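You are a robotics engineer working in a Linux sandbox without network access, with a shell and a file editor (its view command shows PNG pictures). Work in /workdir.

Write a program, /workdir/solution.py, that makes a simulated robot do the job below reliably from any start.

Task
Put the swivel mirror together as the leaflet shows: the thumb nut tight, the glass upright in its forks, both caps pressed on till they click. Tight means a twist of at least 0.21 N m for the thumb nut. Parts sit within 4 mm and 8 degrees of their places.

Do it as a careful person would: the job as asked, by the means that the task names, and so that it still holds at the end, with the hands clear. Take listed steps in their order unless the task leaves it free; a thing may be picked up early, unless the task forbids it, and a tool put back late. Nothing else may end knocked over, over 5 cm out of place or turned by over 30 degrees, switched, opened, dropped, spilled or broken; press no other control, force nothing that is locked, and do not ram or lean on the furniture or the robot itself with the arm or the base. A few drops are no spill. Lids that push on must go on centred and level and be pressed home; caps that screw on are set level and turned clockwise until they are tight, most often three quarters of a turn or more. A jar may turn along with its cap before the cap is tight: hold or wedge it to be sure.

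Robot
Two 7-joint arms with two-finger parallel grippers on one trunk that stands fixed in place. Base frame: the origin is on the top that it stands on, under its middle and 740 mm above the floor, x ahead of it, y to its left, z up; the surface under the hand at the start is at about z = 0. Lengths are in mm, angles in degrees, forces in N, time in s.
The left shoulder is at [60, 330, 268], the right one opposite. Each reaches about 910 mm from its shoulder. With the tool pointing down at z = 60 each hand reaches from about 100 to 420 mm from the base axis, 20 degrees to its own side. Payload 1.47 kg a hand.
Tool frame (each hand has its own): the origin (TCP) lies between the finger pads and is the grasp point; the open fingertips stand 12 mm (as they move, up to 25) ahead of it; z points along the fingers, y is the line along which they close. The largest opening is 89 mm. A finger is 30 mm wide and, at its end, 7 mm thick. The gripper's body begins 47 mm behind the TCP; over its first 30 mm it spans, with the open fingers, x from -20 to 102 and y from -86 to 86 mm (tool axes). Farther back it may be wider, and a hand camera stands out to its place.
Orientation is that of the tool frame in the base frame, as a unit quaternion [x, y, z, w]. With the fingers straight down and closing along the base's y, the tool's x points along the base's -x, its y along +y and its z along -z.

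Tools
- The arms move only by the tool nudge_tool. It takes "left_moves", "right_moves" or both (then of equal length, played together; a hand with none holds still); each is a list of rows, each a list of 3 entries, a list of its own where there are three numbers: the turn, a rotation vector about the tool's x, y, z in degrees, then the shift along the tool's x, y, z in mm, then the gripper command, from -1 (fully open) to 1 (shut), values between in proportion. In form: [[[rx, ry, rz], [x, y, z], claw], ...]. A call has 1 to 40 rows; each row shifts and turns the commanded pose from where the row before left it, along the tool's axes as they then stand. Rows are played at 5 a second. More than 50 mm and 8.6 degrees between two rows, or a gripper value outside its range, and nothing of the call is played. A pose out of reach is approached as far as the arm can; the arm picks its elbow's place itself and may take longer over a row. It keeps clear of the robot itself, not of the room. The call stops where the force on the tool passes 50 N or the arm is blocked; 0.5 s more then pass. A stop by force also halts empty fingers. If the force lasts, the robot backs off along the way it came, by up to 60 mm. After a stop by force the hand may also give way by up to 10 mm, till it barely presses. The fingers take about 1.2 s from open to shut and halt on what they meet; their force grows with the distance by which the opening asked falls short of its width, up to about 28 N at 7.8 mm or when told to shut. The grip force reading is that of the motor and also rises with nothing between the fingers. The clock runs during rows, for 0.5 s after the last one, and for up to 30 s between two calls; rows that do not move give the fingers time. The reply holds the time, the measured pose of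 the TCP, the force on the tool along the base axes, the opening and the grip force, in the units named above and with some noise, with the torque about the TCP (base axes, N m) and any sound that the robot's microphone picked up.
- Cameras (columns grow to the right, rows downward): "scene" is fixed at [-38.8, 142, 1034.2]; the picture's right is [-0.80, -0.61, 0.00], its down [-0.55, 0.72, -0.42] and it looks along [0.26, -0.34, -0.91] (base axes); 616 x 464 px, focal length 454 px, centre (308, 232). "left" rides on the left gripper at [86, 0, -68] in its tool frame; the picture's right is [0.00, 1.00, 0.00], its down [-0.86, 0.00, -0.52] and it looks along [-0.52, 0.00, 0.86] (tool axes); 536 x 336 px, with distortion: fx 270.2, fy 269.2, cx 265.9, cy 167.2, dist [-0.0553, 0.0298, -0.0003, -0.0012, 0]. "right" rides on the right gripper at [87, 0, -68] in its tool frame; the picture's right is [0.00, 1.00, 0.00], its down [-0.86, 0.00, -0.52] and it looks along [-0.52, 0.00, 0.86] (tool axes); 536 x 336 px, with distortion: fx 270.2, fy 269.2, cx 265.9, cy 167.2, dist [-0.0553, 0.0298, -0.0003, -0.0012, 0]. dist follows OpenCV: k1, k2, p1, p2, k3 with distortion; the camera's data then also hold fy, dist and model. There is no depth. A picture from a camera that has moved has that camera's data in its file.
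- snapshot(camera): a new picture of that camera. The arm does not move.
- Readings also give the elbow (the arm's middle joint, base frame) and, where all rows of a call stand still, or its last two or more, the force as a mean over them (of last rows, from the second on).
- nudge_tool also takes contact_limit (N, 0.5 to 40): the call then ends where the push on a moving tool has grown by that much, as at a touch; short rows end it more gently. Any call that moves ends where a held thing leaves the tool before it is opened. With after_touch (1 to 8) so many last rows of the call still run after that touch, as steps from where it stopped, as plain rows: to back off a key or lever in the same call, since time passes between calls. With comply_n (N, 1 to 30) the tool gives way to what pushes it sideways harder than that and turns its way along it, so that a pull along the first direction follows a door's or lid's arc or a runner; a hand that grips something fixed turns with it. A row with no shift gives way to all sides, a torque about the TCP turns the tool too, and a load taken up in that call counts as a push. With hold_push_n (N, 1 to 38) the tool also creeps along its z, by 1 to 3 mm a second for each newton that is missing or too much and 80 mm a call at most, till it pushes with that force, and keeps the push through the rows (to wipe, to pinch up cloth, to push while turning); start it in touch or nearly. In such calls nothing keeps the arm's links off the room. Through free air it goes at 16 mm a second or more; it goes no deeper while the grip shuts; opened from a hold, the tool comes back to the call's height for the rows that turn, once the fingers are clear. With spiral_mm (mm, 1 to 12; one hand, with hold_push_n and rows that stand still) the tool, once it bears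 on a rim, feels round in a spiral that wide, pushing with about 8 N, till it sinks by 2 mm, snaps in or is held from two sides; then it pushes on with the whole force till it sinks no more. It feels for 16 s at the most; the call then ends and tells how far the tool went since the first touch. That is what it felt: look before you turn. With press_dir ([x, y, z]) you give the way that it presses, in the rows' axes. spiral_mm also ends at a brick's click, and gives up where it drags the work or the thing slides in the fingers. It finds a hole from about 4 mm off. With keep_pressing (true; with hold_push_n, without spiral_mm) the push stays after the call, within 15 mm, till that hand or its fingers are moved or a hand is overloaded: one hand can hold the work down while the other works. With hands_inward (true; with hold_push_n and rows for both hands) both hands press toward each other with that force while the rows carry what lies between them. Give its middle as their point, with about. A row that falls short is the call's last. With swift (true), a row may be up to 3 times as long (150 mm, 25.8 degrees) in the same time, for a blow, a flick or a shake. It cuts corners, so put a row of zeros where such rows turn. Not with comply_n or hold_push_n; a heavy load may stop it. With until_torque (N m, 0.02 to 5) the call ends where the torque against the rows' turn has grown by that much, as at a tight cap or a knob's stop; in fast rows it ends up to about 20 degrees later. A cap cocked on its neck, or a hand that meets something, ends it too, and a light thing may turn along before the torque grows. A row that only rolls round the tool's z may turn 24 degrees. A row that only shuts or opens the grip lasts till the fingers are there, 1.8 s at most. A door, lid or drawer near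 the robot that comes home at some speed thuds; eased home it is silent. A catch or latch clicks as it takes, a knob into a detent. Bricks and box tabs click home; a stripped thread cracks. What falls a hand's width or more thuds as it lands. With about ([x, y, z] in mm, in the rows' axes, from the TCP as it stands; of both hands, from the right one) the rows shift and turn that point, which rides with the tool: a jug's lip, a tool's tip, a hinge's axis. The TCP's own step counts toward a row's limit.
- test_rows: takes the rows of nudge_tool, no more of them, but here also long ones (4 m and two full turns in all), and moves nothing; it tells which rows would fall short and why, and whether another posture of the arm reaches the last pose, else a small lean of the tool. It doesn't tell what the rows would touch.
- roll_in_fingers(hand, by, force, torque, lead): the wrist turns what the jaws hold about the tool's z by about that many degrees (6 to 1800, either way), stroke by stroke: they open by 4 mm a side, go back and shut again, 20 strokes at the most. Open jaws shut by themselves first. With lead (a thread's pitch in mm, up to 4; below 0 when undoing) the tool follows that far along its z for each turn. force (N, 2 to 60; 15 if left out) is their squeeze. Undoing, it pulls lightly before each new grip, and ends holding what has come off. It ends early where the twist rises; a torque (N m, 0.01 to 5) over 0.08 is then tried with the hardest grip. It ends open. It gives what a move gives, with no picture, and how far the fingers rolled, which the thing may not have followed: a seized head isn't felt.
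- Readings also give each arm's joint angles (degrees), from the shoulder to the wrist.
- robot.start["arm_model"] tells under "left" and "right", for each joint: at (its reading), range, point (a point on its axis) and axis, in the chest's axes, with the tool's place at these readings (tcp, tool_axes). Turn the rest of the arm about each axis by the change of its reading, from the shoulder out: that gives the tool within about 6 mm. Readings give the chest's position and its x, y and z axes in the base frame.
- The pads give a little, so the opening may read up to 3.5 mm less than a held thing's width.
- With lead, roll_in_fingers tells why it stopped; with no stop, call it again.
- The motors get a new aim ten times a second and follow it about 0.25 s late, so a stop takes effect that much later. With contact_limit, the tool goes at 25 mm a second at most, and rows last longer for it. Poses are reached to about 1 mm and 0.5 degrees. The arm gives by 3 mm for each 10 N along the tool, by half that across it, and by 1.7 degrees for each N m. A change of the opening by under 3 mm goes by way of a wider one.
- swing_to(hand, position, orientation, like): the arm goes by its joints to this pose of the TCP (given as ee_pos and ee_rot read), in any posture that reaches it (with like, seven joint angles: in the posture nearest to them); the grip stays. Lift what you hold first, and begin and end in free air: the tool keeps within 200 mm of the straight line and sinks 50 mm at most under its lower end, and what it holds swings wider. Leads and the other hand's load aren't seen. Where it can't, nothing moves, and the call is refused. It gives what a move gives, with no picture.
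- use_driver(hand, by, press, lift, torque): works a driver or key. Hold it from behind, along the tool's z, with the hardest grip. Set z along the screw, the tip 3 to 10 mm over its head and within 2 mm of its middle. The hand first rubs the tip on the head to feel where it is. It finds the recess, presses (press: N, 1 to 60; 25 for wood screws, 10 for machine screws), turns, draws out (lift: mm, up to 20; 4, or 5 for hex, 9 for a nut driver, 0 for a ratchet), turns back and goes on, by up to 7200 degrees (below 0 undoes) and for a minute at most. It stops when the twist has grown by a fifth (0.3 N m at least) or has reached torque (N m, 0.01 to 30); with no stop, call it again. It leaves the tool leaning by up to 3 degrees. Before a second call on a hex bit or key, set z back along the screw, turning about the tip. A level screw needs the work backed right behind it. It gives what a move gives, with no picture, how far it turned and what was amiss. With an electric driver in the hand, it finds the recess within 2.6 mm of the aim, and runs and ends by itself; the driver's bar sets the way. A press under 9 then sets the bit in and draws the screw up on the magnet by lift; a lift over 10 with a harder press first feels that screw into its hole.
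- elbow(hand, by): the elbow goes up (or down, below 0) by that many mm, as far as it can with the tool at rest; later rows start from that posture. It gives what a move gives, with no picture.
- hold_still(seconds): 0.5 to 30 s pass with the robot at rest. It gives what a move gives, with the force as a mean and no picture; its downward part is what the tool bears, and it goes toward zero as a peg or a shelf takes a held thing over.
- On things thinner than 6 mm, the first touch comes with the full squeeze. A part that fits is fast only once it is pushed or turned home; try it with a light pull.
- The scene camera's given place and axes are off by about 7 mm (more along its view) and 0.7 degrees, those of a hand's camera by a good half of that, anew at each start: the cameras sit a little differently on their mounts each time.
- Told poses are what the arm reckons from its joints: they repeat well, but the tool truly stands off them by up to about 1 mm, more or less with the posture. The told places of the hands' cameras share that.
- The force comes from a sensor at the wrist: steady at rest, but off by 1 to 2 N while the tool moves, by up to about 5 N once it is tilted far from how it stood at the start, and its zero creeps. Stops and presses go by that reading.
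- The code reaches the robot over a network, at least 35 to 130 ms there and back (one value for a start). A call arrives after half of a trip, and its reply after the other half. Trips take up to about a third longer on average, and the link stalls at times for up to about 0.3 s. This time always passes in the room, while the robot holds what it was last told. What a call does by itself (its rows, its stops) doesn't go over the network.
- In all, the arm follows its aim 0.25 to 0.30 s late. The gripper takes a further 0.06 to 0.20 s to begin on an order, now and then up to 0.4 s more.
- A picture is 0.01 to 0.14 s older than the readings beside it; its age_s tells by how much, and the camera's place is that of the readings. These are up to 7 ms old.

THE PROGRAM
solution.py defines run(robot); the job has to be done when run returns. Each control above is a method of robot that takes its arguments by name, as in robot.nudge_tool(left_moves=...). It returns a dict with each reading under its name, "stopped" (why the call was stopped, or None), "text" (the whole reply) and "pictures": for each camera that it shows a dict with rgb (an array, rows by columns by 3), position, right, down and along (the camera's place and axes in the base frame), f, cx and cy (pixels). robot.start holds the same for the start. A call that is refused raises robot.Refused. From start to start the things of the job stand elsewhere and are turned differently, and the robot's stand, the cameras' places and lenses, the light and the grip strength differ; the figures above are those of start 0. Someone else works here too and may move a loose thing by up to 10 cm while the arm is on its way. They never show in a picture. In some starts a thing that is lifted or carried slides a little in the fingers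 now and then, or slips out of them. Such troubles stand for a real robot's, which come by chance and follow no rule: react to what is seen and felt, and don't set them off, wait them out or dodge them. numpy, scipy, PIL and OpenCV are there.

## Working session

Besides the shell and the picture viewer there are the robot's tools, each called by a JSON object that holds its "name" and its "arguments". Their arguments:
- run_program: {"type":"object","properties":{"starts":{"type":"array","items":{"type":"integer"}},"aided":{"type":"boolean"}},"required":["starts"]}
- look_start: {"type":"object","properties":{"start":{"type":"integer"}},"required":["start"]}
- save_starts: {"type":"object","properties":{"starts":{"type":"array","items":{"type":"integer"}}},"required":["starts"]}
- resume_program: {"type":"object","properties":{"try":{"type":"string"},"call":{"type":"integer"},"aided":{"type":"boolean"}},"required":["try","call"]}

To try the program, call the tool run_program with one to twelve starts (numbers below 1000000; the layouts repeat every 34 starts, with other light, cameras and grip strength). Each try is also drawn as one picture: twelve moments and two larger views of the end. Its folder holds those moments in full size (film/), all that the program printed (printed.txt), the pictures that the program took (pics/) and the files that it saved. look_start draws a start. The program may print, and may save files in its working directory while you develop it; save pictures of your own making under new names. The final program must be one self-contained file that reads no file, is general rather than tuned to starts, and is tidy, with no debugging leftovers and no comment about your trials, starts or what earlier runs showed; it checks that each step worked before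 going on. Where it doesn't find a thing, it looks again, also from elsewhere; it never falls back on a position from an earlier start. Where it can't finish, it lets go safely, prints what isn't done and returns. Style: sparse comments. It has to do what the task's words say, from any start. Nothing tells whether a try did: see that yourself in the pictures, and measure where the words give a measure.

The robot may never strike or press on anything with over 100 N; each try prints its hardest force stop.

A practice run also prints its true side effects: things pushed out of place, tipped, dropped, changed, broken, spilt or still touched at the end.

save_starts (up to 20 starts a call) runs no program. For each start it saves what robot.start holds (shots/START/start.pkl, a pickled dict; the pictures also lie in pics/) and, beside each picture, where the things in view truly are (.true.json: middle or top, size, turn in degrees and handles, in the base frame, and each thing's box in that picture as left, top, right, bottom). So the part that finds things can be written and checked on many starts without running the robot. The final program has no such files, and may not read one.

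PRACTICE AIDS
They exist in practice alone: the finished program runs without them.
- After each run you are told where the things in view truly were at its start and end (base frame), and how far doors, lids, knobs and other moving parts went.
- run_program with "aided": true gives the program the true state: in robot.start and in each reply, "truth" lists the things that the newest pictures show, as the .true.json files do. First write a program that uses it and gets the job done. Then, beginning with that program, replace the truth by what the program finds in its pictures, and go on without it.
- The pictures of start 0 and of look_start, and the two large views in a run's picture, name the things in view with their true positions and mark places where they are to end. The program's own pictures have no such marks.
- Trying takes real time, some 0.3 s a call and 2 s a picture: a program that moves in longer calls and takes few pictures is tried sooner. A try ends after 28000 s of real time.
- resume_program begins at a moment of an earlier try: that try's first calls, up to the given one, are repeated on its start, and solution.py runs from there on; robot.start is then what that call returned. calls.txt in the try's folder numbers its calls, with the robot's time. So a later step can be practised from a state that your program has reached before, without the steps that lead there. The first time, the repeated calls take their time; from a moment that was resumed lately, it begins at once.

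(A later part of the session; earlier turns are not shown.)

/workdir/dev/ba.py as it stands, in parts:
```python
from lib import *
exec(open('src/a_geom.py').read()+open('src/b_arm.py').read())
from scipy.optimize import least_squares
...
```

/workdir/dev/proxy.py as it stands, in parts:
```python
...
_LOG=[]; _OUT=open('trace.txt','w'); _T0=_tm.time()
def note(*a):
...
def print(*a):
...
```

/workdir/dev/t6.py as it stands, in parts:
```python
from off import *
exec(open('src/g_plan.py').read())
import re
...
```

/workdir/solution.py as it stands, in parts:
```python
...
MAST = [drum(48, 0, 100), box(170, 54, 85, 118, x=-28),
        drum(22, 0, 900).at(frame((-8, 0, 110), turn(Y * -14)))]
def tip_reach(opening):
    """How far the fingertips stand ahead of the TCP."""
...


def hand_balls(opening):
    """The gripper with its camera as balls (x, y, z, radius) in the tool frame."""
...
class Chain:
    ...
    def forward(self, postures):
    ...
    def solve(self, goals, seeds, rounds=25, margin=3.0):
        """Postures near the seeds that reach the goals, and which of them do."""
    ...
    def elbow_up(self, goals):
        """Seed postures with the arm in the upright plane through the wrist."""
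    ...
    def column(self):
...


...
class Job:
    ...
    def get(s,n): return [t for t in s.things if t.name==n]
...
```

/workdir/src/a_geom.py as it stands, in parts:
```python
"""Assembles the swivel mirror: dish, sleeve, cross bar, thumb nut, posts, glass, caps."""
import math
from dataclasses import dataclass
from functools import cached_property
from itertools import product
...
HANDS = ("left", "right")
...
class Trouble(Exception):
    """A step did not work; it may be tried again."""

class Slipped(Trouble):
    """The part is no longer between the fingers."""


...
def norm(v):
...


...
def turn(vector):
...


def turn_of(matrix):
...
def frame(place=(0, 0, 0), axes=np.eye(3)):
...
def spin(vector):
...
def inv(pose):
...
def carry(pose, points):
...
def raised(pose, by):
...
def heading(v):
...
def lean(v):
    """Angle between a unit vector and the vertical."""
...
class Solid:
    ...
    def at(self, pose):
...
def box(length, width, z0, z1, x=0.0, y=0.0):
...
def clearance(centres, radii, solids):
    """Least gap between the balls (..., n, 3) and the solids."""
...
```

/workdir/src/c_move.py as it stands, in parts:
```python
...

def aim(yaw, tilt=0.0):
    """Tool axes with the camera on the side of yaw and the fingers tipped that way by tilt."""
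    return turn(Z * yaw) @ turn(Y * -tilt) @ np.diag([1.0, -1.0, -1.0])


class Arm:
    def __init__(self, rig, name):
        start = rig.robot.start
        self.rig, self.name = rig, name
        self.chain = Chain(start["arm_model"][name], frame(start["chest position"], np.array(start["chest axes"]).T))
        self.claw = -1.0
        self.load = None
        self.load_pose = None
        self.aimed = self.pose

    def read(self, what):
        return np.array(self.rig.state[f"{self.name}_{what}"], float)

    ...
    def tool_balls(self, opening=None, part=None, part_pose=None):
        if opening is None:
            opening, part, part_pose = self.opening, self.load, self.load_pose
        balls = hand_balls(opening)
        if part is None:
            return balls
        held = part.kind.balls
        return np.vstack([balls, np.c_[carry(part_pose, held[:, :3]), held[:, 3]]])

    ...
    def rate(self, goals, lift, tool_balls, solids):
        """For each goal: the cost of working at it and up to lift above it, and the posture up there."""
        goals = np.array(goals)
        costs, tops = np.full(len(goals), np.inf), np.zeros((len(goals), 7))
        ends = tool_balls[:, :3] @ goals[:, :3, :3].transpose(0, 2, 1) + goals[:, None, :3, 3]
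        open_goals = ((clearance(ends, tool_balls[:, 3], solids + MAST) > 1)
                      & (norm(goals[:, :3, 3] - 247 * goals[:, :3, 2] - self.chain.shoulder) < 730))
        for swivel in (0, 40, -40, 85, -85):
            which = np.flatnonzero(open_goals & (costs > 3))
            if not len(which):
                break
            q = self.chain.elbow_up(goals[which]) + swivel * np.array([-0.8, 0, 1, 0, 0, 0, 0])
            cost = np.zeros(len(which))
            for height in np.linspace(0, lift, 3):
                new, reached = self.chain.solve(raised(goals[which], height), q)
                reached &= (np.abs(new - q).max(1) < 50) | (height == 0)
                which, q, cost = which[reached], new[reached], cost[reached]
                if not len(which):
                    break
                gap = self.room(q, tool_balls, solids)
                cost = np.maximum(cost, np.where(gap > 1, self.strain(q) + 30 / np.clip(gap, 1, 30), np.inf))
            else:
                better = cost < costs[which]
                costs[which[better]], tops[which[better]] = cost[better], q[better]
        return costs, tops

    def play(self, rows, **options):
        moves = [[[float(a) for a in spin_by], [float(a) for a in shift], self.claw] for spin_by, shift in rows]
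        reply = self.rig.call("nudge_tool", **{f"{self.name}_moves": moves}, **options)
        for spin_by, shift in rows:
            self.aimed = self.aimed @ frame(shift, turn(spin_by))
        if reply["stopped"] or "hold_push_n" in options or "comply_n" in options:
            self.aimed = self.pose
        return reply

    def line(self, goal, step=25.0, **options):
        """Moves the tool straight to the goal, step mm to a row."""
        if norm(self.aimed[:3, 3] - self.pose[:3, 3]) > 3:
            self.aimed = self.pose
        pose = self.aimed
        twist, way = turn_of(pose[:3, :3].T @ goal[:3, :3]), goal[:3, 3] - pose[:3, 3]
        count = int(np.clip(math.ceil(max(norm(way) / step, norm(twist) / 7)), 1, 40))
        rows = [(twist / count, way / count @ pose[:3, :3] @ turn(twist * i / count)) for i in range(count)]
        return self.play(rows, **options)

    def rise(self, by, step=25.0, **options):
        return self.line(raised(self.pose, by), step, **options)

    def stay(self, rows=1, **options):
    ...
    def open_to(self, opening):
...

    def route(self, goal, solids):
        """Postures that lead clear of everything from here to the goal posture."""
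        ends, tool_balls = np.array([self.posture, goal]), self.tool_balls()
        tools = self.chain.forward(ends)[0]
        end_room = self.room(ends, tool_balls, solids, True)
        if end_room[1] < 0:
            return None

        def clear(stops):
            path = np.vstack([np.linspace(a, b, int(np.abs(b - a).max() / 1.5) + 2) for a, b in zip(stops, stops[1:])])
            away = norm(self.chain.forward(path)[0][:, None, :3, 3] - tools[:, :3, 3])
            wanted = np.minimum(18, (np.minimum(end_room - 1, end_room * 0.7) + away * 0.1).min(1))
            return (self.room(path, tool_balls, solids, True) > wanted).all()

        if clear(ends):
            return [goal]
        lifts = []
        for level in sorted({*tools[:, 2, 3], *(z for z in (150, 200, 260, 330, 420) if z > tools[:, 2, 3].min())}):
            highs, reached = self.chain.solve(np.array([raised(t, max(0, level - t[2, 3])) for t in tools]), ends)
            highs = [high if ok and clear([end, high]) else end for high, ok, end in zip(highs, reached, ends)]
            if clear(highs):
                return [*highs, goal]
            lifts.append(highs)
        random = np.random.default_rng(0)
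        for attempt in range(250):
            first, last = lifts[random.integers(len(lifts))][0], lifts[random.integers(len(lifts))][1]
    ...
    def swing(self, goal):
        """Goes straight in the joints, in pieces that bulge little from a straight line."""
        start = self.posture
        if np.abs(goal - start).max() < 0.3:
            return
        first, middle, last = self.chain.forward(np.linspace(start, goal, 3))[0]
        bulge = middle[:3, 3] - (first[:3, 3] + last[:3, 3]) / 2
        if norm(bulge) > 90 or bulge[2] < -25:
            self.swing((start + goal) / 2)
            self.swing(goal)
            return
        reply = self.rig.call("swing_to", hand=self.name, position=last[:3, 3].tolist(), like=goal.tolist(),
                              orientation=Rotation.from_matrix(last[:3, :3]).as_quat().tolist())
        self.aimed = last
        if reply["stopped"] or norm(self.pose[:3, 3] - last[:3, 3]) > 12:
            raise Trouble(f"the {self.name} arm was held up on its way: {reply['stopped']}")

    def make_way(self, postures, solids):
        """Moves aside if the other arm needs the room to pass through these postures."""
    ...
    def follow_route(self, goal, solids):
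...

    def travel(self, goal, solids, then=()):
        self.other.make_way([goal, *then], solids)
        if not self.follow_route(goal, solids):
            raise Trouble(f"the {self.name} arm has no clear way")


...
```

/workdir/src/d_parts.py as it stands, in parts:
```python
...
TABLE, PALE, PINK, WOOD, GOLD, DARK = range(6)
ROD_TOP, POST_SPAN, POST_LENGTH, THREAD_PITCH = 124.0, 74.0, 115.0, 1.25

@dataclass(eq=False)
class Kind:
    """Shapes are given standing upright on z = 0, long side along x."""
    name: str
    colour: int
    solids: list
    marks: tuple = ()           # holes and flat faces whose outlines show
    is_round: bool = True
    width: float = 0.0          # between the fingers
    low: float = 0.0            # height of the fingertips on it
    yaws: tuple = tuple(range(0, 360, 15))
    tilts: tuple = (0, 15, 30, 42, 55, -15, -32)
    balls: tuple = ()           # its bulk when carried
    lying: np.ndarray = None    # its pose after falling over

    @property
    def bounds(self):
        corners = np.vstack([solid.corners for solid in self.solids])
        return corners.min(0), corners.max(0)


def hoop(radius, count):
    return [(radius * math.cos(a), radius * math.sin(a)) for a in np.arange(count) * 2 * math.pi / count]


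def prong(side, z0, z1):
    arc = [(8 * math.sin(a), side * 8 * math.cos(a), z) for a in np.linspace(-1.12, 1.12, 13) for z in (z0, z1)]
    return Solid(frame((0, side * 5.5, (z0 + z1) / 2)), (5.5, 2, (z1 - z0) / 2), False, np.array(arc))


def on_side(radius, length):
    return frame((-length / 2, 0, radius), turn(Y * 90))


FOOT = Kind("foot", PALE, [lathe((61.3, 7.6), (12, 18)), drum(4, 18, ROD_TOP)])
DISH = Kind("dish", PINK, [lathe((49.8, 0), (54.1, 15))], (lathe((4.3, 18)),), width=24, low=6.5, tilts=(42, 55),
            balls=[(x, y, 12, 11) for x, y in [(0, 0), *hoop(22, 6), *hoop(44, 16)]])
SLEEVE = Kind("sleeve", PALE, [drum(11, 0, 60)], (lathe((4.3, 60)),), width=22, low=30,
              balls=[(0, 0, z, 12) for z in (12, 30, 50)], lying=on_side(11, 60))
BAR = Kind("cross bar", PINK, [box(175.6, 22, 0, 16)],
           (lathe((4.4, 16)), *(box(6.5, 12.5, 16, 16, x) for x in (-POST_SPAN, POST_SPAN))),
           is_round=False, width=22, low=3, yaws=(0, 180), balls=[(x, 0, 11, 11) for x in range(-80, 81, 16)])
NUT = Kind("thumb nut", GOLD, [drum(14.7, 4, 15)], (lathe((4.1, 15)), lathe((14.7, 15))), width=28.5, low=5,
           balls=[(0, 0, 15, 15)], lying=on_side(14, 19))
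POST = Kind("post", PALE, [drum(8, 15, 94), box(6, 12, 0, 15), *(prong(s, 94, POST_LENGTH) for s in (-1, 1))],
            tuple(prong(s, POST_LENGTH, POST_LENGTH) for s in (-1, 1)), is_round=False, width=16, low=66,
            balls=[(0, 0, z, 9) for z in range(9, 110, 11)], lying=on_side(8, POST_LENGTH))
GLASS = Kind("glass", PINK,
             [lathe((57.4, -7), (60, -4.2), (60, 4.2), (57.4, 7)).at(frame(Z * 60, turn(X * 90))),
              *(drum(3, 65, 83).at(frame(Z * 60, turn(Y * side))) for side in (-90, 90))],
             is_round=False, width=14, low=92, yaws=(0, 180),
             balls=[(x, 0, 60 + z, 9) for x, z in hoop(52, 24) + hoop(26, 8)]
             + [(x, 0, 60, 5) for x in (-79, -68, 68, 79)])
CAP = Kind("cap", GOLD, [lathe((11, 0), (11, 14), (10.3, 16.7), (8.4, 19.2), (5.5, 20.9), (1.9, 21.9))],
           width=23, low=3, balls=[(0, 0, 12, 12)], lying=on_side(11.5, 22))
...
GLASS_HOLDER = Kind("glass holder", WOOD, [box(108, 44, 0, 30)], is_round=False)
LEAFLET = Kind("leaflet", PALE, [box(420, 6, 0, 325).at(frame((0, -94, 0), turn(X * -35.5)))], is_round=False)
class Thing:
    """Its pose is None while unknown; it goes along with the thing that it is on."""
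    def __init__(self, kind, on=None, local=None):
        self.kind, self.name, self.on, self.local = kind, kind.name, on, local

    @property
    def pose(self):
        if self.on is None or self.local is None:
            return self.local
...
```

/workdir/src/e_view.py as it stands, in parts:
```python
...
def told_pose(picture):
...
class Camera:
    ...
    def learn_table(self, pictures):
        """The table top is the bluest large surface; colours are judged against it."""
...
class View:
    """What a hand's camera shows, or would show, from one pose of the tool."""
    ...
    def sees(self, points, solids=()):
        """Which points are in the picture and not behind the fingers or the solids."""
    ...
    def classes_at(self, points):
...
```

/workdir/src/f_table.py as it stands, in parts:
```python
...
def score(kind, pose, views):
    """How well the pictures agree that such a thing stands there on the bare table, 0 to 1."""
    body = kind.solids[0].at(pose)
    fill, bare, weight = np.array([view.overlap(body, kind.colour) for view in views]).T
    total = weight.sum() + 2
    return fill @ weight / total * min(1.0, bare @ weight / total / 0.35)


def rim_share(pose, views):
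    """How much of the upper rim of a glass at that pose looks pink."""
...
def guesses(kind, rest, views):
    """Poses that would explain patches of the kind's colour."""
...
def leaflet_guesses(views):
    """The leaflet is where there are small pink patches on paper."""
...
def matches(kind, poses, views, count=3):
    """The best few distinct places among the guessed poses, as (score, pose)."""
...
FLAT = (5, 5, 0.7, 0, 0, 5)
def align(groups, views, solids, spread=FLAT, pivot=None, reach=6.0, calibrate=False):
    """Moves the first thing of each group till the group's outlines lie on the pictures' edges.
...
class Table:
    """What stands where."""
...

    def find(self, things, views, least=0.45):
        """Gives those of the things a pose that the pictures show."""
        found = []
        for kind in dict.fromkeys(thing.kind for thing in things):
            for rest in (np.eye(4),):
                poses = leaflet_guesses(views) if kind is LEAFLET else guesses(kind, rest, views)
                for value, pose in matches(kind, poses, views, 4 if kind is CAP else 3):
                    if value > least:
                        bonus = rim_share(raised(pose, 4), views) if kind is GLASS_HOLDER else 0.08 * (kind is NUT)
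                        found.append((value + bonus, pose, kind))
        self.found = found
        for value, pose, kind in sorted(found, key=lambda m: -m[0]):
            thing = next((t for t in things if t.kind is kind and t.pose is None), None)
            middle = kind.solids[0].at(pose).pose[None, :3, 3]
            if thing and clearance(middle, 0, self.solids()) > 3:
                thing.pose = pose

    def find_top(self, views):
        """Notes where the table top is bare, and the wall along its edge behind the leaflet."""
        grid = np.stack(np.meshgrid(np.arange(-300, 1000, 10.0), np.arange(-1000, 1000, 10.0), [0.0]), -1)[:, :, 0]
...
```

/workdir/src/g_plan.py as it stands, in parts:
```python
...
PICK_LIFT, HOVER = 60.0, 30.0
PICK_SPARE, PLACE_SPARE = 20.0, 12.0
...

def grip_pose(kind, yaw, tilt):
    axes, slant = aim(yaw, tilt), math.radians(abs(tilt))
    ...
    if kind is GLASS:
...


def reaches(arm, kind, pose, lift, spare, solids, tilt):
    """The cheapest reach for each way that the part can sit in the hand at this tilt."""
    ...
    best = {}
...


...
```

```bash
cd /workdir && python3 - <<'EOF'
import re
def sub(path, old, new, count=1):
    s=open(path).read(); assert old in s, (path, old); open(path,'w').write(s.replace(old,new,count))
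sub('src/a_geom.py','''class Slipped(Trouble):
    """The part is no longer between the fingers."""
''','''class NoWay(Trouble):
    """An arm can't get to where it is wanted."""
''')
sub('src/c_move.py','''        self.load_pose = None
        self.aimed = self.pose
''','''        self.load_pose = None
        self.aimed = self.pose
        self.way_out = None         # height and opening that free the hand from its work
        self.shunned = []           # postures that gave trouble
''')
sub('src/c_move.py','held = part.kind.balls','held = np.array(part.kind.balls, float)')
sub('src/c_move.py','''    @property
    def other(self):''','''    @property
    def roll(self):
        """The last joint's angle, growing with turns about the tool's z."""
        return self.chain.sense * self.posture[6]

    @property
    def other(self):''')
sub('src/c_move.py','''                better = cost < costs[which]
''','''                cost = cost + sum(3.0 * (np.abs(q - posture).max(1) < 25) for posture in self.shunned)
                better = cost < costs[which]
''')
sub('src/c_move.py','''    def play(self, rows''','''    def roll_range(self, solids):
        """How far the open hand can roll either way from here."""
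        ends = []
        for end in (-165, 165):
            rolls = np.linspace(self.roll, end, 60)
            postures = np.c_[np.tile(self.posture[:6], (60, 1)), self.chain.sense * rolls]
            room = self.room(postures, hand_balls(45), solids, True)
            ends.append(rolls[np.cumprod(room >= min(10, room[0])).sum() - 1])
        return ends

    def play(self, rows''')
sub('src/c_move.py','''        return self.line(raised(self.pose, by), step, **options)
''','''        return self.line(raised(self.aimed, by), step, **options)

    def ease(self, goal, heights=(14, 8, 4, 0)):
        """Comes down to the goal in stages, making up for what the joints fall short at the load's base."""
        offset = np.zeros(3)
        for height in heights:
            stage = raised(goal, height)
            if self.line(frame(offset) @ stage, 8, contact_limit=6)["stopped"]:
                raise Trouble(f"the {self.load.name} touched something above its place")
            offset += ((stage - self.pose) @ self.load_pose)[:3, 3]

    def resists(self, way):
        """Whether what the hand holds stays put under a light pull that way."""
        start = self.pose
        held = bool(self.line(frame(way * 5) @ self.aimed, 0.6, contact_limit=3)["stopped"])
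        self.line(start, 2)
        return held
''')
sub('src/c_move.py','''        if norm(self.aimed[:3, 3] - self.pose[:3, 3]) > 3:
            self.aimed = self.pose
        pose = self.aimed
''','''        pose = self.aimed
''')
sub('src/c_move.py','''        if reply["stopped"] or "hold_push_n" in options or "comply_n" in options:
''','''        if reply["stopped"] or options.keys() & {"hold_push_n", "comply_n"} or norm((self.aimed - self.pose)[:3, 3]) > 4:
''')
sub('src/c_move.py','''    def route(self, goal, solids):''','''    def back_out(self):
        """Goes straight up from the work; an empty hand lets go first."""
        if self.way_out:
            height, opening = self.way_out
            if self.load is None:
                self.open_to(opening)
            self.rise(max(height - self.pose[2, 3], 1), 10)
            self.way_out = None

    def route(self, goal, solids):''')
sub('src/c_move.py','''        def clear(stops):
            path = np.vstack([np.linspace(a, b, int(np.abs(b - a).max() / 1.5) + 2) for a, b in zip(stops, stops[1:])])
            away = norm(self.chain.forward(path)[0][:, None, :3, 3] - tools[:, :3, 3])
            wanted = np.minimum(18, (np.minimum(end_room - 1, end_room * 0.7) + away * 0.1).min(1))
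            return (self.room(path, tool_balls, solids, True) > wanted).all()
''','''        def lowest(poses):
            return (poses[:, 2, :3] @ tool_balls[:, :3].T - tool_balls[:, 3]).min(1) + poses[:, 2, 3]

        def clear(stops):
            path = np.vstack([np.linspace(a, b, int(np.abs(b - a).max() / 1.5) + 2) for a, b in zip(stops, stops[1:])])
            poses = self.chain.forward(path)[0]
            away = poses[:, None, :3, 3] - tools[:, :3, 3]
            floor = np.minimum(CRUISE, (lowest(tools) - 40 + norm(away[..., :2])).min(1))
            wanted = np.minimum(18, (np.minimum(end_room - 1, end_room * 0.7) + norm(away) * 0.1).min(1))
            return (lowest(poses) > floor).all() and (self.room(path, tool_balls, solids, True) > wanted).all()
''')
sub('src/c_move.py','(150, 200, 260, 330, 420)','(180, 220, 270, 330, 420)')
sub('src/c_move.py','''def aim(yaw''','''CRUISE = 135.0      # long moves pass over all loose parts, wherever they stand


def aim(yaw''')
sub('src/c_move.py','''        self.aimed = last
        if reply["stopped"] or norm(self.pose[:3, 3] - last[:3, 3]) > 12:
            raise''','''        self.aimed = last
        if reply["stopped"] or norm(self.pose[:3, 3] - last[:3, 3]) > 12:
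            self.aimed = self.pose
            raise''')
s=open('src/c_move.py').read()
s=s[:s.index('    def travel(')]+'''    def travel(self, goal, solids, sink=0.0):
        """Goes to the posture, with room to sink that far from it."""
        below = self.chain.solve(raised(self.chain.forward(goal)[0], -sink), goal)[0][0]
        self.shunned.append(goal)
        self.other.make_way([goal, below], solids)
        if not self.follow_route(goal, solids):
            raise NoWay(f"the {self.name} arm has no clear way")
        self.shunned.pop()


class Rig:
    """The robot's controls, with the newest readings."""

    def __init__(self, robot):
        self.robot, self.state = robot, robot.start
        self.arms = [Arm(self, name) for name in HANDS]
        self.clicks = 0

    def call(self, control, **arguments):
        try:
            self.state = getattr(self.robot, control)(**arguments)
        except self.robot.Refused as refusal:
            raise NoWay(f"{control} was refused: {refusal}") from None
        self.clicks += bool(re.search(r"heard:.*(snap|click)", self.state["text"]))
        for arm in self.arms:
            part = arm.load
            if part is not None and arm.opening < part.kind.width / 2:
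                arm.load, part.lost = None, True
                part.pose = frame((arm.pose @ arm.load_pose)[:3, 3] * (1, 1, 0))
                raise Trouble(f"the {part.name} slipped out of the {arm.name} hand")
        return self.state

    def settle(self, seconds=0.5):
        return self.call("hold_still", seconds=seconds)

    @property
    def body(self):
        return MAST + [solid for arm in self.arms for solid in arm.chain.column()]


'''
open('src/c_move.py','w').write(s)
sub('src/a_geom.py','import math\n','import math\nimport re\n')
sub('src/d_parts.py','''    @property
    def bounds(self):
        corners = np.vstack([solid.corners for solid in self.solids])
        return corners.min(0), corners.max(0)
''','''    @property
    def height(self):
        return max(solid.corners[:, 2].max() for solid in self.solids)
''')
sub('src/d_parts.py','''on, local

    @property
    def pose(self):''','''on, local
        self.lost = on is None

    @property
    def pose(self):''')
sub('src/d_parts.py','''    @property
    def solids(self):
        pose = self.pose''','''    def rests_on(self, base):
        return self.on is not None and (self.on is base or self.on.rests_on(base))

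    @property
    def solids(self):
        pose = self.pose''')

s=open('src/f_table.py').read()
a=s.index('    def find(self, things'); b=s.index('    def find_top')
s=s[:a]+'''    def pile(self, base):
        return [base] + [thing for thing in self.things if thing.rests_on(base)]

    def find(self, things, views):
        """Gives those of the things a new pose that the pictures show; the others are lost."""
        def showing(thing):
            covered = thing is self.foot and self.dish.on is thing
            return (DISH, self.dish.local[2, 3]) if covered else (thing.kind, 0)

        found = []
        for kind, height in dict.fromkeys(map(showing, things)):
            poses = leaflet_guesses(views) if kind is LEAFLET else guesses(kind, frame(Z * height), views)
            for value, pose in matches(kind, poses, views, 4 if kind is CAP else 3):
                if value > 0.45:
                    bonus = rim_share(raised(pose, 4), views) if kind is GLASS_HOLDER else 0.08 * (kind is NUT)
                    found.append((value + bonus, pose, kind, height))
        for thing in things:
            thing.lost = True
        for value, pose, kind, height in sorted(found, key=lambda match: -match[0]):
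            thing = next((t for t in things if t.lost and showing(t) == (kind, height)), None)
            others = self.solids(*(t for t in self.things if t.root.lost))
            if thing and clearance(kind.solids[0].at(pose).pose[None, :3, 3], 0, others) > 3:
                thing.pose, thing.lost = raised(pose, -height), False
                note('found', thing.name, value, pose[:3, 3], heading(pose[:3, 0]))  #D

    def find_turn(self, thing, pivot, axis, points, views):
        """Turns a pink thing about the pivot's axis till the most of its points look pink."""
        poses = [pivot @ spin(axis * angle) @ inv(pivot) @ thing.pose for angle in range(-90, 90)]
        classes = np.hstack([view.classes_at(np.vstack([carry(pose, points) for pose in poses])).reshape(180, -1)
                             for view in views])
        votes = 2 * (classes == PINK).sum(1) - (classes >= 0).sum(1)
        thing.pose = poses[np.argmax(sum(np.roll(votes, by) for by in range(-3, 4)))]

'''+s[b:]
open('src/f_table.py','w').write(s)

s=open('src/g_plan.py').read()
s=s[:s.index('@dataclass\nclass Seat')]+'''@dataclass(eq=False)
class Seat:
    """Where a part belongs on its base (None: on the table), and how far it slides in to get there."""
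    base: Thing
    local: np.ndarray
    depth: float

    @property
    def pose(self):
        pose = self.local if self.base is None else self.base.pose @ self.local
        return frame(pose[:3, 3], turn(Z * heading(pose[:3, 0])))

    def lift(self, kind):
        return max(self.depth + HOVER, kind.height - kind.low + 20)


@dataclass(eq=False)
class Reach:
    """One way for an arm to hold a part: the tool in the part's frame, and the posture above it."""
    arm: Arm
    cost: float
    grip: np.ndarray
    posture: np.ndarray


@dataclass(eq=False)
class Plan:
    cost: float = np.inf
    pick: Reach = None
    seat: Seat = None


def cheapest(options):
    return min(options, key=lambda option: option.cost, default=None)


@contextmanager
def supposing(parts):
    """Lets the parts be put elsewhere in thought."""
    before = [(part, part.on, part.local) for part in parts]
    try:
        yield
    finally:
        for part, on, local in before:
            part.on, part.local = on, local


'''+s[s.index('def grip_pose'):s.index('def reaches')]+'''def reaches(arm, pose, grips, lift, opening, solids):
    costs, postures = arm.rate(pose @ np.array(grips), lift, hand_balls(opening), solids)
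    return [Reach(arm, *option) for option in zip(costs, grips, postures)]


class Planner:
    def __init__(self, rig, table):
        self.rig, self.table = rig, table
        self.bar_yaw = 0.0

    def seats(self, part):
        table = self.table
        if part.kind is POST:
            seats = [Seat(table.bar, frame((x, 0, 1)), 15) for x in (-POST_SPAN, POST_SPAN)]
        elif part.kind is CAP:
            seats = [Seat(post, frame(Z * (POST_LENGTH - 9)), 9) for post in table.posts]
        elif part.kind is GLASS:
            seats = [Seat(table.bar, frame(Z * 38), 21)]
        else:
            height = {DISH: 18, SLEEVE: 36, BAR: 96, NUT: 120}[part.kind]
            yaw = self.bar_yaw - heading(table.foot.pose[:3, 0])
            seats = [Seat(table.foot, frame(Z * height, turn(Z * yaw)), ROD_TOP - height)]
        return [seat for seat in seats if not any(
            other.kind is part.kind and other.on is seat.base and norm((other.local - seat.local)[:3, 3]) < 20
            for other in table.parts if other is not part)]

    def spots(self, part, near):
        """Bare places on the table for a part that stands by itself, the nearest first."""
        if part.kind in (POST, GLASS):
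            return []
        spots, chosen = self.table.spots, []
        gaps = clearance(spots[:, None] + np.outer((0, 100), Z), 0, self.table.solids(part) + self.rig.body)
        gaps -= max(part.kind.solids[0].half[:2])
        for index in np.argsort(norm(spots - near) - 4 * np.minimum(gaps, 100)):
            if len(chosen) < 12 and gaps[index] > 35 and all(norm(spots[index] - spot) > 90 for spot in chosen):
                chosen.append(spots[index])
        return [Seat(None, frame(spot), 0) for spot in chosen]

    def picks(self, arm, part, grips):
        return reaches(arm, part.pose, grips, PICK_LIFT, part.kind.width + PICK_SPARE, self.table.solids(part))

    def places(self, arm, part, seat, grips):
        solids = self.table.solids(part, *([seat.base] if part.kind is CAP else []))
        return reaches(arm, seat.pose, grips, seat.lift(part.kind), part.kind.width + PLACE_SPARE, solids)

    def delivery(self, arm, seat):
        """The best reach to the seat with the part as it now sits in the hand."""
        yaws = range(0, 360, 15 if arm.load.kind.is_round else 180)
        return cheapest(self.places(arm, arm.load, seat, [spin(Z * yaw) @ inv(arm.load_pose) for yaw in yaws]))

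    def direct(self, part, seats):
        """The best way to one of the seats with a single grip."""
        kind, best = part.kind, Plan()
        keys = np.array(kind.yaws) % 180 * (not kind.is_round)
        tilts = {NUT: (0,), CAP: (0, 15, -15)}.get(kind, kind.tilts) if seats[0].base else kind.tilts
        for tilt, arm in product(tilts, self.rig.arms):
            extra = (abs(tilt) - tilts[0]) / (12 if tilt > 0 else 7)
            if best.cost < extra + 2.5:
                continue
            grips = [grip_pose(kind, yaw, tilt) for yaw in kind.yaws]
            picks = self.picks(arm, part, grips)
            for seat in seats if cheapest(picks).cost + extra + 1 < best.cost else ():
                costs = np.array([place.cost for place in self.places(arm, part, seat, grips)])
                best = cheapest([best] + [Plan(pick.cost + costs[keys == key].min() + extra, pick, seat)
                                          for pick, key in zip(picks, keys)])
        return best

    def plan(self, part):
        """The next move of the part: to its seat, or to a spot from where a better grip gets it there."""
        seats = self.seats(part)
        best = self.direct(part, seats)
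        for spot in self.spots(part, (part.pose + seats[0].pose)[:3, 3] / 2) if best.cost > 16 else ():
            first = self.direct(part, [spot])
            if first.cost + 8 < best.cost:
                with supposing([part]):
                    part.on, part.local = None, spot.local
                    first.cost += self.direct(part, seats).cost + 6
                best = cheapest([best, first])
            if best.cost < 16:
                break
        return best

    def choose_bar_yaw(self):
        """Turns the bar the way that leaves the most room for the parts that follow it."""
        parts = [part for part in self.table.parts[2:] if part.pose is not None]
        yaws, totals = range(0, 180, 20), []
        for self.bar_yaw in yaws:
            totals.append(0.0)
            with supposing(parts):
                for part in parts:
                    seats = self.seats(part)
                    plan = self.direct(part, seats)
                    totals[-1] += min(plan.cost, 80 if part.kind in (POST, GLASS) else 25)
                    seat = plan.seat or seats[0]
                    part.on, part.local = seat.base, seat.local
        note('bar yaws', np.array(totals))  #D
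        # Tightening the nut may take the bar along a little.
        self.bar_yaw = yaws[np.argmin(totals + 0.5 * np.roll(totals, 1))]


'''
open('src/g_plan.py','w').write(s)
sub('src/a_geom.py','from dataclasses','from contextlib import contextmanager\nfrom dataclasses')
EOF
cat > src/h_eyes.py <<'EOF'
# ---------------------------------------------------------------- looking

class Eyes:
    """Keeps track of the things with the hands' cameras."""

    def __init__(self, rig, table):
        self.rig, self.table = rig, table
        self.cameras = {arm: Camera(rig.robot.start["pictures"][arm.name], arm.pose) for arm in rig.arms}

    def view(self, arm, tool, rgb=None):
        load = [solid.at(arm.load_pose) for solid in arm.load.kind.solids] if arm.load else ()
        return View(self.cameras[arm], tool, arm.opening, rgb, load)

    def look(self, arm):
        self.rig.settle()
        picture = self.rig.robot.snapshot(camera=arm.name)["pictures"][arm.name]
        # The camera's axes are told more finely than the tool's.
        axes = (told_pose(picture) @ inv(self.cameras[arm].told))[:3, :3]
        keep(self, arm, axes)  #D
        return self.view(arm, frame(arm.pose[:3, 3], axes), picture["rgb"])

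    def survey(self):
        """Looks all round with both hands, finds the things and learns how the cameras sit."""
        table, views = self.table, []
        for arm in self.rig.arms:
            arm.rise(max(345 - arm.pose[2, 3], 1), 40)
        for arm in sorted(self.rig.arms, key=lambda a: -abs(a.pose[1, 3])):
            side = np.sign(arm.chain.shoulder[1])
            goals = np.array([frame((340, side * 230, 370), aim(side * yaw)) for yaw in (-155, -65, 25, 115)])
            for posture in arm.chain.solve(goals, arm.chain.elbow_up(goals))[0]:
                with suppress(NoWay):
                    arm.travel(posture, [box(3000, 3000, 0, 275)])
                views.append(self.look(arm))
            self.cameras[arm].learn_table([view.rgb for view in views[-4:]])
        large = [table.dish, table.bar, *table.holders]
        for reach in (10, 3):
            table.find(large, views)
            align([[thing] for thing in large if not thing.lost], views, table.solids(*large) + MAST,
                  (10, 10, 0.3, 0, 0, 5), reach=reach, calibrate=True)
        table.find([thing for thing in table.things if thing.lost], views)
        table.find_top(views)

    def peer(self, arms, goals, points, weights, earlier=()):
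        """Takes a picture from that one of the tool poses which shows the most of the points."""
        solids, options = self.table.solids(), []
        for arm in arms:
            for goal, cost, posture in zip(goals, *arm.rate(goals, 0, arm.tool_balls(), solids)):
                if np.isfinite(cost):
                    view = self.view(arm, goal)
                    cost -= 15 * view.sees(points, solids + self.rig.body) @ weights / weights.sum()
                    cost += sum(max(0, 5 - norm((view.pose - old.pose)[:3, 3]) / 40) for old in earlier)
                    options.append((cost + np.abs(posture - arm.posture).max() / 80, arm, posture))
        for _, arm, posture in sorted(options, key=lambda option: option[0])[:5]:
            with suppress(NoWay):
                arm.travel(posture, solids)
                return [self.look(arm)]
        return []

    def seek(self, thing):
        """Searches outward from where the thing was, till two pictures agree on it."""
        table, views = self.table, []
        points = np.array(list(product(range(-100, 801, 30), range(-810, 811, 30), [20.0])))
        points = points[clearance(points[:, None], 0, table.solids(*table.pile(thing)) + self.rig.body) > 0]
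        target = np.array([300.0, 0, 0]) if thing.pose is None else thing.pose[:3, 3]
        weights = 1 / (1 + (norm(points - target) / 150) ** 3)
        eye = self.cameras[self.rig.arms[0]].mount
        for _ in range(16):
            goals = [frame(target, aim(yaw, tilt)) @ frame(-carry(eye, (0, -0.15 * far, far)))
                     for yaw, tilt, far in product(range(0, 360, 30), (0, 25, 50), (320, 430))]
            views += self.peer(self.rig.arms, goals, points, weights, views)
            for view in views[-1:]:
                weights[view.classes_at(points) == TABLE] *= 0.15
            weights[norm(points - target) < 120] *= 0.5
            table.find([thing], views)
            if thing.lost:
                target = points[weights.argmax()]
                continue
            target = thing.pose[:3, 3]
            if sum(view.sees(target[None])[0] for view in views) >= 2:
                if table.bar.on is thing:
                    self.find_bar(views)
                self.fit(thing, views)
                return
        thing.lost = True

    def fit(self, thing, views, spread=FLAT, **options):
        pile = self.table.pile(thing)
        before = thing.pose  #D
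        quality = align([pile], views, self.table.solids(*pile) + self.rig.body, spread, **options)
        note('  fit', thing.name, 'q', quality, 'at', thing.pose[:3, 3], heading(thing.pose[:3, 0]), 'moved', (thing.pose - before)[:3, 3], turn_of(thing.pose[:3, :3] @ before[:3, :3].T), 'bare', self.bare_share(thing, views))  #D
        return quality

    def bare_share(self, thing, views):
        """How much of the thing's place in the pictures shows the table instead."""
        pile = self.table.pile(thing)
        points = np.vstack([solid.pose[:3, 3] + (solid.corners[::3] - solid.pose[:3, 3]) * share
                            for member in pile for solid in member.solids[:1] for share in (0.3, 0.5, 0.7)])
        others = self.table.solids(*pile) + self.rig.body
        classes = np.concatenate([view.classes_at(points[view.sees(points, others)]) for view in views])
        return (classes == TABLE).sum() / max(len(classes), len(points) / 2)

    def measure(self, thing, views):
        """Refines where the thing's pile stands, and notes which things have left their places."""
        root, before = thing.root, thing.root.pose
        for other in self.table.things:
            if other.on is None and other.pose is not None and other.kind is not LEAFLET:
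                if norm((other.pose - before)[:3, 3]) < 250 and self.bare_share(other, views) > 0.8:
                    other.lost = True
        if self.fit(root, views, reach=10) < 0.4 or self.bare_share(root, views) > 0.4:
            root.pose, root.lost = before, True
        for other in self.table.things:
            if other.lost and other.pose is not None:
                raise Trouble(f"the {other.name} is not where it was")

    def find_bar(self, views):
        bar = self.table.bar
        points = [(side * x, y, 16) for side in (-1, 1) for x in range(22, 86, 7) for y in (-8.5, 8.5)]
        self.table.find_turn(bar, bar.pose, Z, points, views)

    def measure_seat(self, arm, seat):
        """Looks at how the part sits in the hand and at where it is to go, past it if it is in the way."""
        views, base = [self.look(arm)], seat.base
        self.gauge(arm, views[0], True)
        if base is None:
            return
        points = np.vstack([solid.corners for thing in self.table.pile(base) for solid in thing.solids])
        note('  seat seen', views[0].sees(points).mean())  #D
        if views[0].sees(points).mean() < 0.25:
            posture = arm.posture
            goals = [frame((x, y, z)) @ arm.pose for x, y in hoop(70, 8) + hoop(125, 12) for z in (10, 60)]
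            views += self.peer([arm], goals, points + Z, np.ones(len(points)))
            self.measure(base, views)
            arm.travel(posture, self.table.solids(), seat.lift(arm.load.kind))
        else:
            self.measure(base, views)
        if base.kind is BAR:
            self.fit(base, views, (1, 1, 0, 0, 0, 2), reach=3)
        elif base.kind is POST:
            self.fit(base, views, (2, 2, 0, 1, 1, 2), pivot=raised(base.pose, POST_LENGTH))

    def gauge(self, arm, view, may_have_slid):
        """Measures where the part sits between the fingers."""
        view = View(view.camera, view.tool, view.opening, view.rgb)
        held = Thing(arm.load.kind, local=view.tool @ arm.load_pose)
        pads = view.tool @ frame(Z * (tip_reach(view.opening) - 8))
        for spread in ((3, 0, 3, 0, 3, 0), (2, 0, 0, 0, 0, 0)):
            held.pose = view.tool @ arm.load_pose
            quality = align([[held]], [view], [], spread, pads, 8)
            change = inv(view.tool) @ held.pose
            note('  gauge', held.name, 'q', quality, 'shift', (change - arm.load_pose)[:3, 3], turn_of(change[:3, :3] @ arm.load_pose[:3, :3].T)[1])  #D
        arm.load_pose = inv(view.tool) @ held.pose

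    def confirm(self, arm, part):
        """Whether the part shows in its place."""
        views, local = [self.look(arm)], part.local
        self.fit(part.root, views)
        quality = self.fit(part, views, (1, 1, 1, 1, 1, 1), reach=4)
        off, part.local = norm((part.local - local)[:3, 3]), local
        return quality > 0.4 and off < 4

    def glass_tilt(self, arm):
        """Measures by how much the glass leans in its forks."""
        glass, views = self.table.glass, [self.look(arm)]
        pins = glass.pose @ frame(Z * 60)
        self.table.find_turn(glass, pins, X, [(x, y, 60 + z) for x, z in hoop(59, 48) for y in (-4, 4)], views)
        self.fit(glass, views, (0, 0, 0, 5, 0, 0), pivot=pins)
        self.measure(glass, views)
        self.fit(glass, views, (0.5, 0.5, 0, 5, 0, 0), pivot=glass.pose @ frame(Z * 60))
        return abs(90 - lean(glass.pose[:3, 1]))


EOF
cat > src/i_job.py <<'EOF'
# ---------------------------------------------------------------- the job

NUT_SEAT = 112.0
SNUG, TIGHT = 0.12, 0.35        # N m: the nut has met the bar; it is tight with a margin
UPRIGHT = 3.0


class Job:
    def __init__(self, robot):
        self.rig, self.table = Rig(robot), Table()
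        self.eyes, self.planner = Eyes(self.rig, self.table), Planner(self.rig, self.table)
        self.origin = None
        self.steps = [("find the parts", self.eyes.survey)]
        for part in self.table.parts:
            self.steps.append((f"fit the {part.name}", partial(self.fit, part)))
            if part.kind is NUT:
                self.steps.append(("tighten the thumb nut", self.tighten))
        self.steps.append(("set the glass upright", self.straighten))

    def run(self):
        while self.steps and self.persist(self.steps[0][1]):
            note('DONE', self.steps[0][0])  #D
            self.steps.pop(0)
        self.persist(self.withdraw)
        if self.steps:
            print("Not done: " + "; ".join(name for name, _ in self.steps))
        else:
            print("The mirror is put together.")

    def persist(self, step):
        for arm in self.rig.arms:
            arm.shunned.clear()
        for _ in range(6):
            try:
                for arm in self.rig.arms:
                    arm.back_out()
                step()
                return True
            except Trouble as trouble:
                print(trouble)
        return False

    def locate(self, *needed):
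        for thing in self.table.things:
            if thing.lost and (thing in needed or thing.pose is not None):
                self.eyes.seek(thing)
            if thing.lost and thing in needed:
                raise Trouble(f"the {thing.name} is nowhere to be seen")
            if thing.lost:
                thing.pose = None

    def holder_of(self, part):
        return next((arm for arm in self.rig.arms if arm.load is part), None)

    def fit(self, part):
        foot = self.table.foot
        for _ in range(3):
            self.locate(foot, part.root)
            arm = self.holder_of(part)
            if arm is None:
                if part.kind is BAR:
                    self.planner.choose_bar_yaw()
                plan = self.planner.plan(part)
                if plan.pick is None:
                    part.root.lost = True
                    raise Trouble(f"the {part.name} can't be brought to its place")
                note('PLAN', part.name, plan.pick.arm.name, plan.cost, 'tilt', math.degrees(math.asin(plan.pick.grip[2, 0])), 'seat', plan.seat.pose[:3, 3])  #D
                arm, seats = plan.pick.arm, [plan.seat]
                self.pick(part, plan.pick)
            else:
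                seats = self.planner.seats(part)
            self.deliver(arm, seats + [self.origin])
            if part.root is foot:
                return
        raise Trouble(f"the {part.name} hasn't got to its place")

    def reach_for(self, part, reach, opening):
        """Brings the open fingers round the part, looking at it on the way down."""
        arm = reach.arm
        arm.open_to(opening)
        arm.travel(reach.posture, self.table.solids(), PICK_LIFT)
        views = [self.eyes.look(arm)]
        self.eyes.measure(part, views)
        arm.way_out = arm.pose[2, 3], opening
        for height in (25, 0):
            if arm.line(raised(part.pose @ reach.grip, height), 5, contact_limit=5)["stopped"]:
                arm.shunned.append(reach.posture)
                raise Trouble(f"the fingers met something beside the {part.name}")
            if height:
                self.eyes.measure(part, views + [self.eyes.look(arm)])

    def grip(self, arm, part):
        arm.open_to(0)
        if abs(arm.opening - part.kind.width) > 4.5:
            raise Trouble(f"the fingers shut to {arm.opening:.0f} mm, which is not the {part.name}'s width")

    def pick(self, part, reach):
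        arm = reach.arm
        self.reach_for(part, reach, part.kind.width + PICK_SPARE)
        self.grip(arm, part)
        # The fingers centre and square the part, but only along the line on which they close.
        held = inv(arm.pose) @ part.pose
        pitch = turn_of(held[:3, :3] @ reach.grip[:3, :3]) * Y
        arm.load, arm.load_pose = part, frame(held[:3, 3] * (1, 0, 1), turn(pitch) @ reach.grip[:3, :3].T)
        self.origin = Seat(part.on, part.local, part.on.kind.height - part.local[2, 3] if part.on else 0)
        part.on = part.local = None
        self.eyes.gauge(arm, self.eyes.look(arm), False)
        arm.back_out()
        self.eyes.gauge(arm, self.eyes.look(arm), True)  #D

    def deliver(self, arm, seats):
        """Puts the held part in the first of the seats that the arm can reach, and lets go."""
        part = arm.load
        for seat in seats:
            reach = self.planner.delivery(arm, seat)
            if np.isfinite(reach.cost):
                break
        else:
            raise NoWay(f"there is no place in reach for the {part.name}")
        arm.travel(reach.posture, self.table.solids(), seat.lift(part.kind))
        facing = reach.grip @ arm.load_pose
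        self.eyes.measure_seat(arm, seat)
        goal = seat.pose @ facing @ inv(arm.load_pose)
        note('  goal', seat.pose[:3, 3], 'tcp', goal[:3, 3])  #D
        arm.way_out = arm.pose[2, 3], part.kind.width + PLACE_SPARE
        arm.shunned.append(reach.posture)
        if seat.base is None:
            arm.ease(raised(goal, 12), [0])
            self.lower(arm, seat)
        elif part.kind is CAP:
            self.press_on(arm, seat, goal)
        elif part.kind is NUT:
            self.start_nut(arm, seat, goal)
        else:
            self.slide_in(arm, seat, goal)
        arm.shunned.pop()
        arm.load, part.on, part.local = None, seat.base, seat.local
        if seat.base and part.kind is NUT:
            part.local = frame(Z * (arm.pose @ arm.load_pose)[2, 3])
        arm.back_out()
        if seat.base and not self.eyes.confirm(arm, part):
            print(f"the {part.name} doesn't show in its place")

    def gap(self, arm, seat):
        """How far the held part is above its seat."""
        return (arm.pose @ arm.load_pose - seat.pose)[2, 3]

    def lower(self, arm, seat, force=4.0):
        """Lowers the part till it bears on something: slowly at the mouth and near the seat."""
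        for end, step in ((max(seat.depth - 16, -3), 1.2), (10, 5), (-3, 1.2)):
            way = self.gap(arm, seat) - end
            if way > 4 and arm.rise(-way, step, contact_limit=force)["stopped"]:
                break
        note('  lowered', (arm.pose @ arm.load_pose - seat.pose)[:3, 3])  #D
        return self.gap(arm, seat)

    def push(self, arm, force, rows=3, **options):
        arm.stay(rows, hold_push_n=force, press_dir=(-arm.pose[2, :3]).tolist(), **options)

    def slide_in(self, arm, seat, goal):
        arm.ease(raised(goal, seat.depth + 6))
        for _ in range(4):
            if self.lower(arm, seat) < 7:
                break
            self.push(arm, 4, spiral_mm=2.5)
            if self.gap(arm, seat) > seat.depth - 1.5:
                break
        note('  seated', (arm.pose @ arm.load_pose - seat.pose)[:3, 3])  #D
        if self.gap(arm, seat) > 7:
            raise Trouble(f"the {arm.load.name} doesn't go in")

    def peck(self, arm, seat, goal):
        """Tries places round the goal; yields whenever the part has sunk past the mouth."""
        for x, y in [(0, 0), *hoop(0.9, 6), *hoop(1.7, 12)]:
            aside = turn(Z * heading(goal[:3, 0])) @ (x, y, 0)
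            arm.ease(frame(aside) @ raised(goal, seat.depth + 3), (12, 7, 3, 0))
            if self.lower(arm, seat, 3) < seat.depth - 2.2:
                yield
            arm.rise(seat.depth + 6 - self.gap(arm, seat), 4)

    def press_on(self, arm, seat, goal):
        clicks = self.rig.clicks
        for _ in self.peck(arm, seat, goal):
            for force in (5, 8, 11, 15):
                if self.rig.clicks == clicks:
                    self.push(arm, force, 5)
            if self.rig.clicks > clicks:
                return
        raise Trouble("the cap didn't click")

    def stroke(self, arm, end):
        """Turns the nut clockwise up to that roll, following its thread; tells whether it met resistance."""
        count = max(1, int((end - arm.roll) / 15))
        rows = [(Z * 15, Z * THREAD_PITCH * 15 / 360)] * count
        return bool(arm.play(rows, until_torque=SNUG, comply_n=1.5)["stopped"])

    def wind_back(self, arm, by):
        count = max(1, math.ceil(by / 23))
        arm.play([(Z * -by / count, Z * 0)] * count)

    def start_nut(self, arm, seat, goal):
        """Sets the nut on the rod and turns it till the thread holds it."""
        solids = self.table.solids(*self.table.pile(seat.base))
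        low, high = arm.roll_range(solids + [solid.at(frame(Z * 45)) for solid in solids])
        self.wind_back(arm, arm.roll - low)
        held = arm.pose @ arm.load_pose
        goal = frame(seat.pose[:3, 3], turn(Z * heading(held[:3, 0]))) @ inv(arm.load_pose)
        for _ in self.peck(arm, seat, goal):
            self.stroke(arm, high)
            if arm.resists(Z):
                return
            break
        raise Trouble("the thumb nut didn't take the thread")

    def tighten(self):
        table, nut = self.table, self.table.nut
        self.locate(table.foot)
        grips = [grip_pose(NUT, yaw, 0) for yaw in NUT.yaws]
        options = [reach for arm in self.rig.arms for reach in self.planner.picks(arm, nut, grips)]
        reach = min(options, key=lambda r: r.cost + np.abs(r.posture - r.arm.posture).max() / 60)
        if not np.isfinite(reach.cost):
            raise NoWay("the thumb nut is out of reach")
        arm, opening = reach.arm, NUT.width + 13
        self.reach_for(nut, reach, opening)
        low, high = arm.roll_range(table.solids(*table.pile(table.foot)))
        snug = False
        while nut.local[2, 3] > NUT_SEAT - 4:
            idle, start = arm.read("wrist_torque")[2], heading(arm.pose[:3, 0])
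            self.grip(arm, nut)
            if snug and self.twist(arm, idle):
                break
            snug = self.stroke(arm, high)
            turned = (start - heading(arm.pose[:3, 0]) + 10) % 360 - 10
            nut.local = raised(nut.local, -THREAD_PITCH * turned / 360)
            note('  stroke', turned, snug, nut.local[2, 3])  #D
            centre = arm.pose[:2, 3]
            arm.open_to(opening)
            # The nut has eight flats.
            self.wind_back(arm, (arm.roll - (max(low, high - 100) if snug else low)) // 45 * 45 * (arm.roll > high - 55 or not snug))
            arm.line(frame((*centre, (nut.pose @ reach.grip)[2, 3]), aim(heading(arm.aimed[:3, 0]))))
            self.eyes.look(arm)  #D
        else:
            raise Trouble("the thumb nut doesn't get tight")
        note('  nut ends at', nut.local[2, 3])  #D
        nut.local = frame(Z * NUT_SEAT)
        arm.back_out()
        self.eyes.find_bar([self.eyes.look(arm)])
        if not self.eyes.confirm(arm, nut):
            print("the thumb nut doesn't show down on the bar")

    def twist(self, arm, idle):
        """The last part of a turn, bearing down so that the foot doesn't turn along; tells whether it got tight."""
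        self.push(arm, 8, 5)
        wanted = np.clip(TIGHT - (arm.read("wrist_torque")[2] - idle), 0.15, 0.5)
        reply = arm.play([(Z * 1.5, Z * 0)] * 30, hold_push_n=8, until_torque=float(wanted))
        return bool(reply["stopped"])

    def straighten(self):
        """Looks at the glass and, if it leans, pinches it upright."""
        glass = self.table.glass
        self.locate(self.table.foot)
        upright = self.planner.seats(glass)[0]
        grips = [grip_pose(GLASS, yaw, tilt) for tilt in (0, 15, 30, 42) for yaw in GLASS.yaws]
        reach = cheapest([r for arm in self.rig.arms for r in self.planner.places(arm, glass, upright, grips)])
        if not np.isfinite(reach.cost):
            raise NoWay("the glass is out of reach")
        arm = reach.arm
        arm.travel(reach.posture, self.table.solids(), PICK_LIFT)
        arm.open_to(70)
        for _ in range(3):
            tilt = self.eyes.glass_tilt(arm)
            note('  glass tilt', tilt)  #D
            if tilt < UPRIGHT:
                return
            arm.way_out = arm.pose[2, 3], 70
            if arm.line(upright.pose @ reach.grip, 5, contact_limit=4)["stopped"]:
                raise Trouble("the fingers met the glass")
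            for opening in (*range(64, 10, -6), 0):
                arm.open_to(opening)
            arm.back_out()
        raise Trouble("the glass doesn't stay upright")

    def withdraw(self):
        """Puts back what a hand still holds, and lifts the hands clear."""
        for arm in self.rig.arms:
            if arm.load is not None:
                self.deliver(arm, [self.origin, *self.planner.spots(arm.load, arm.pose[:3, 3])])
            goal, reached = arm.chain.solve(raised(arm.pose, 60), arm.posture)
            if reached[0] and arm.pose[2, 3] < 340:
                arm.follow_route(goal[0], self.table.solids())


def run(robot):
    Job(robot).run()
EOF
sed -i 's/from contextlib import contextmanager/from contextlib import contextmanager, suppress/; s/from functools import cached_property/from functools import cached_property, partial/' src/a_geom.py
cat >> dev/proxy.py <<'EOF'
def keep(eyes,arm,axes):
    tb=eyes.table; c=eyes.cameras[arm]
    _LOG[-1]['st']=dict(tool=frame(arm.pose[:3,3],axes),mount=c.mount,told=c.told,tcol=c.table,load=arm.load and tb.things.index(arm.load),load_pose=arm.load_pose,things=[(t.on and tb.things.index(t.on),t.local,t.lost) for t in tb.things])
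EOF
cat > dev/build.sh <<'EOF'
#!/bin/bash
cd /workdir
if [ "$1" = final ]; then cat src/[a-i]_*.py | grep -v '#D$' > solution.py; else cat src/[a-i]_*.py dev/proxy.py > solution.py; fi
python3 -m py_compile solution.py && wc -l solution.py
EOF
chmod +x dev/build.sh; dev/build.sh; python3 -m pyflakes solution.py 2>&1 | head
```

```text
1677 solution.py
python3.13: No module named pyflakes
```

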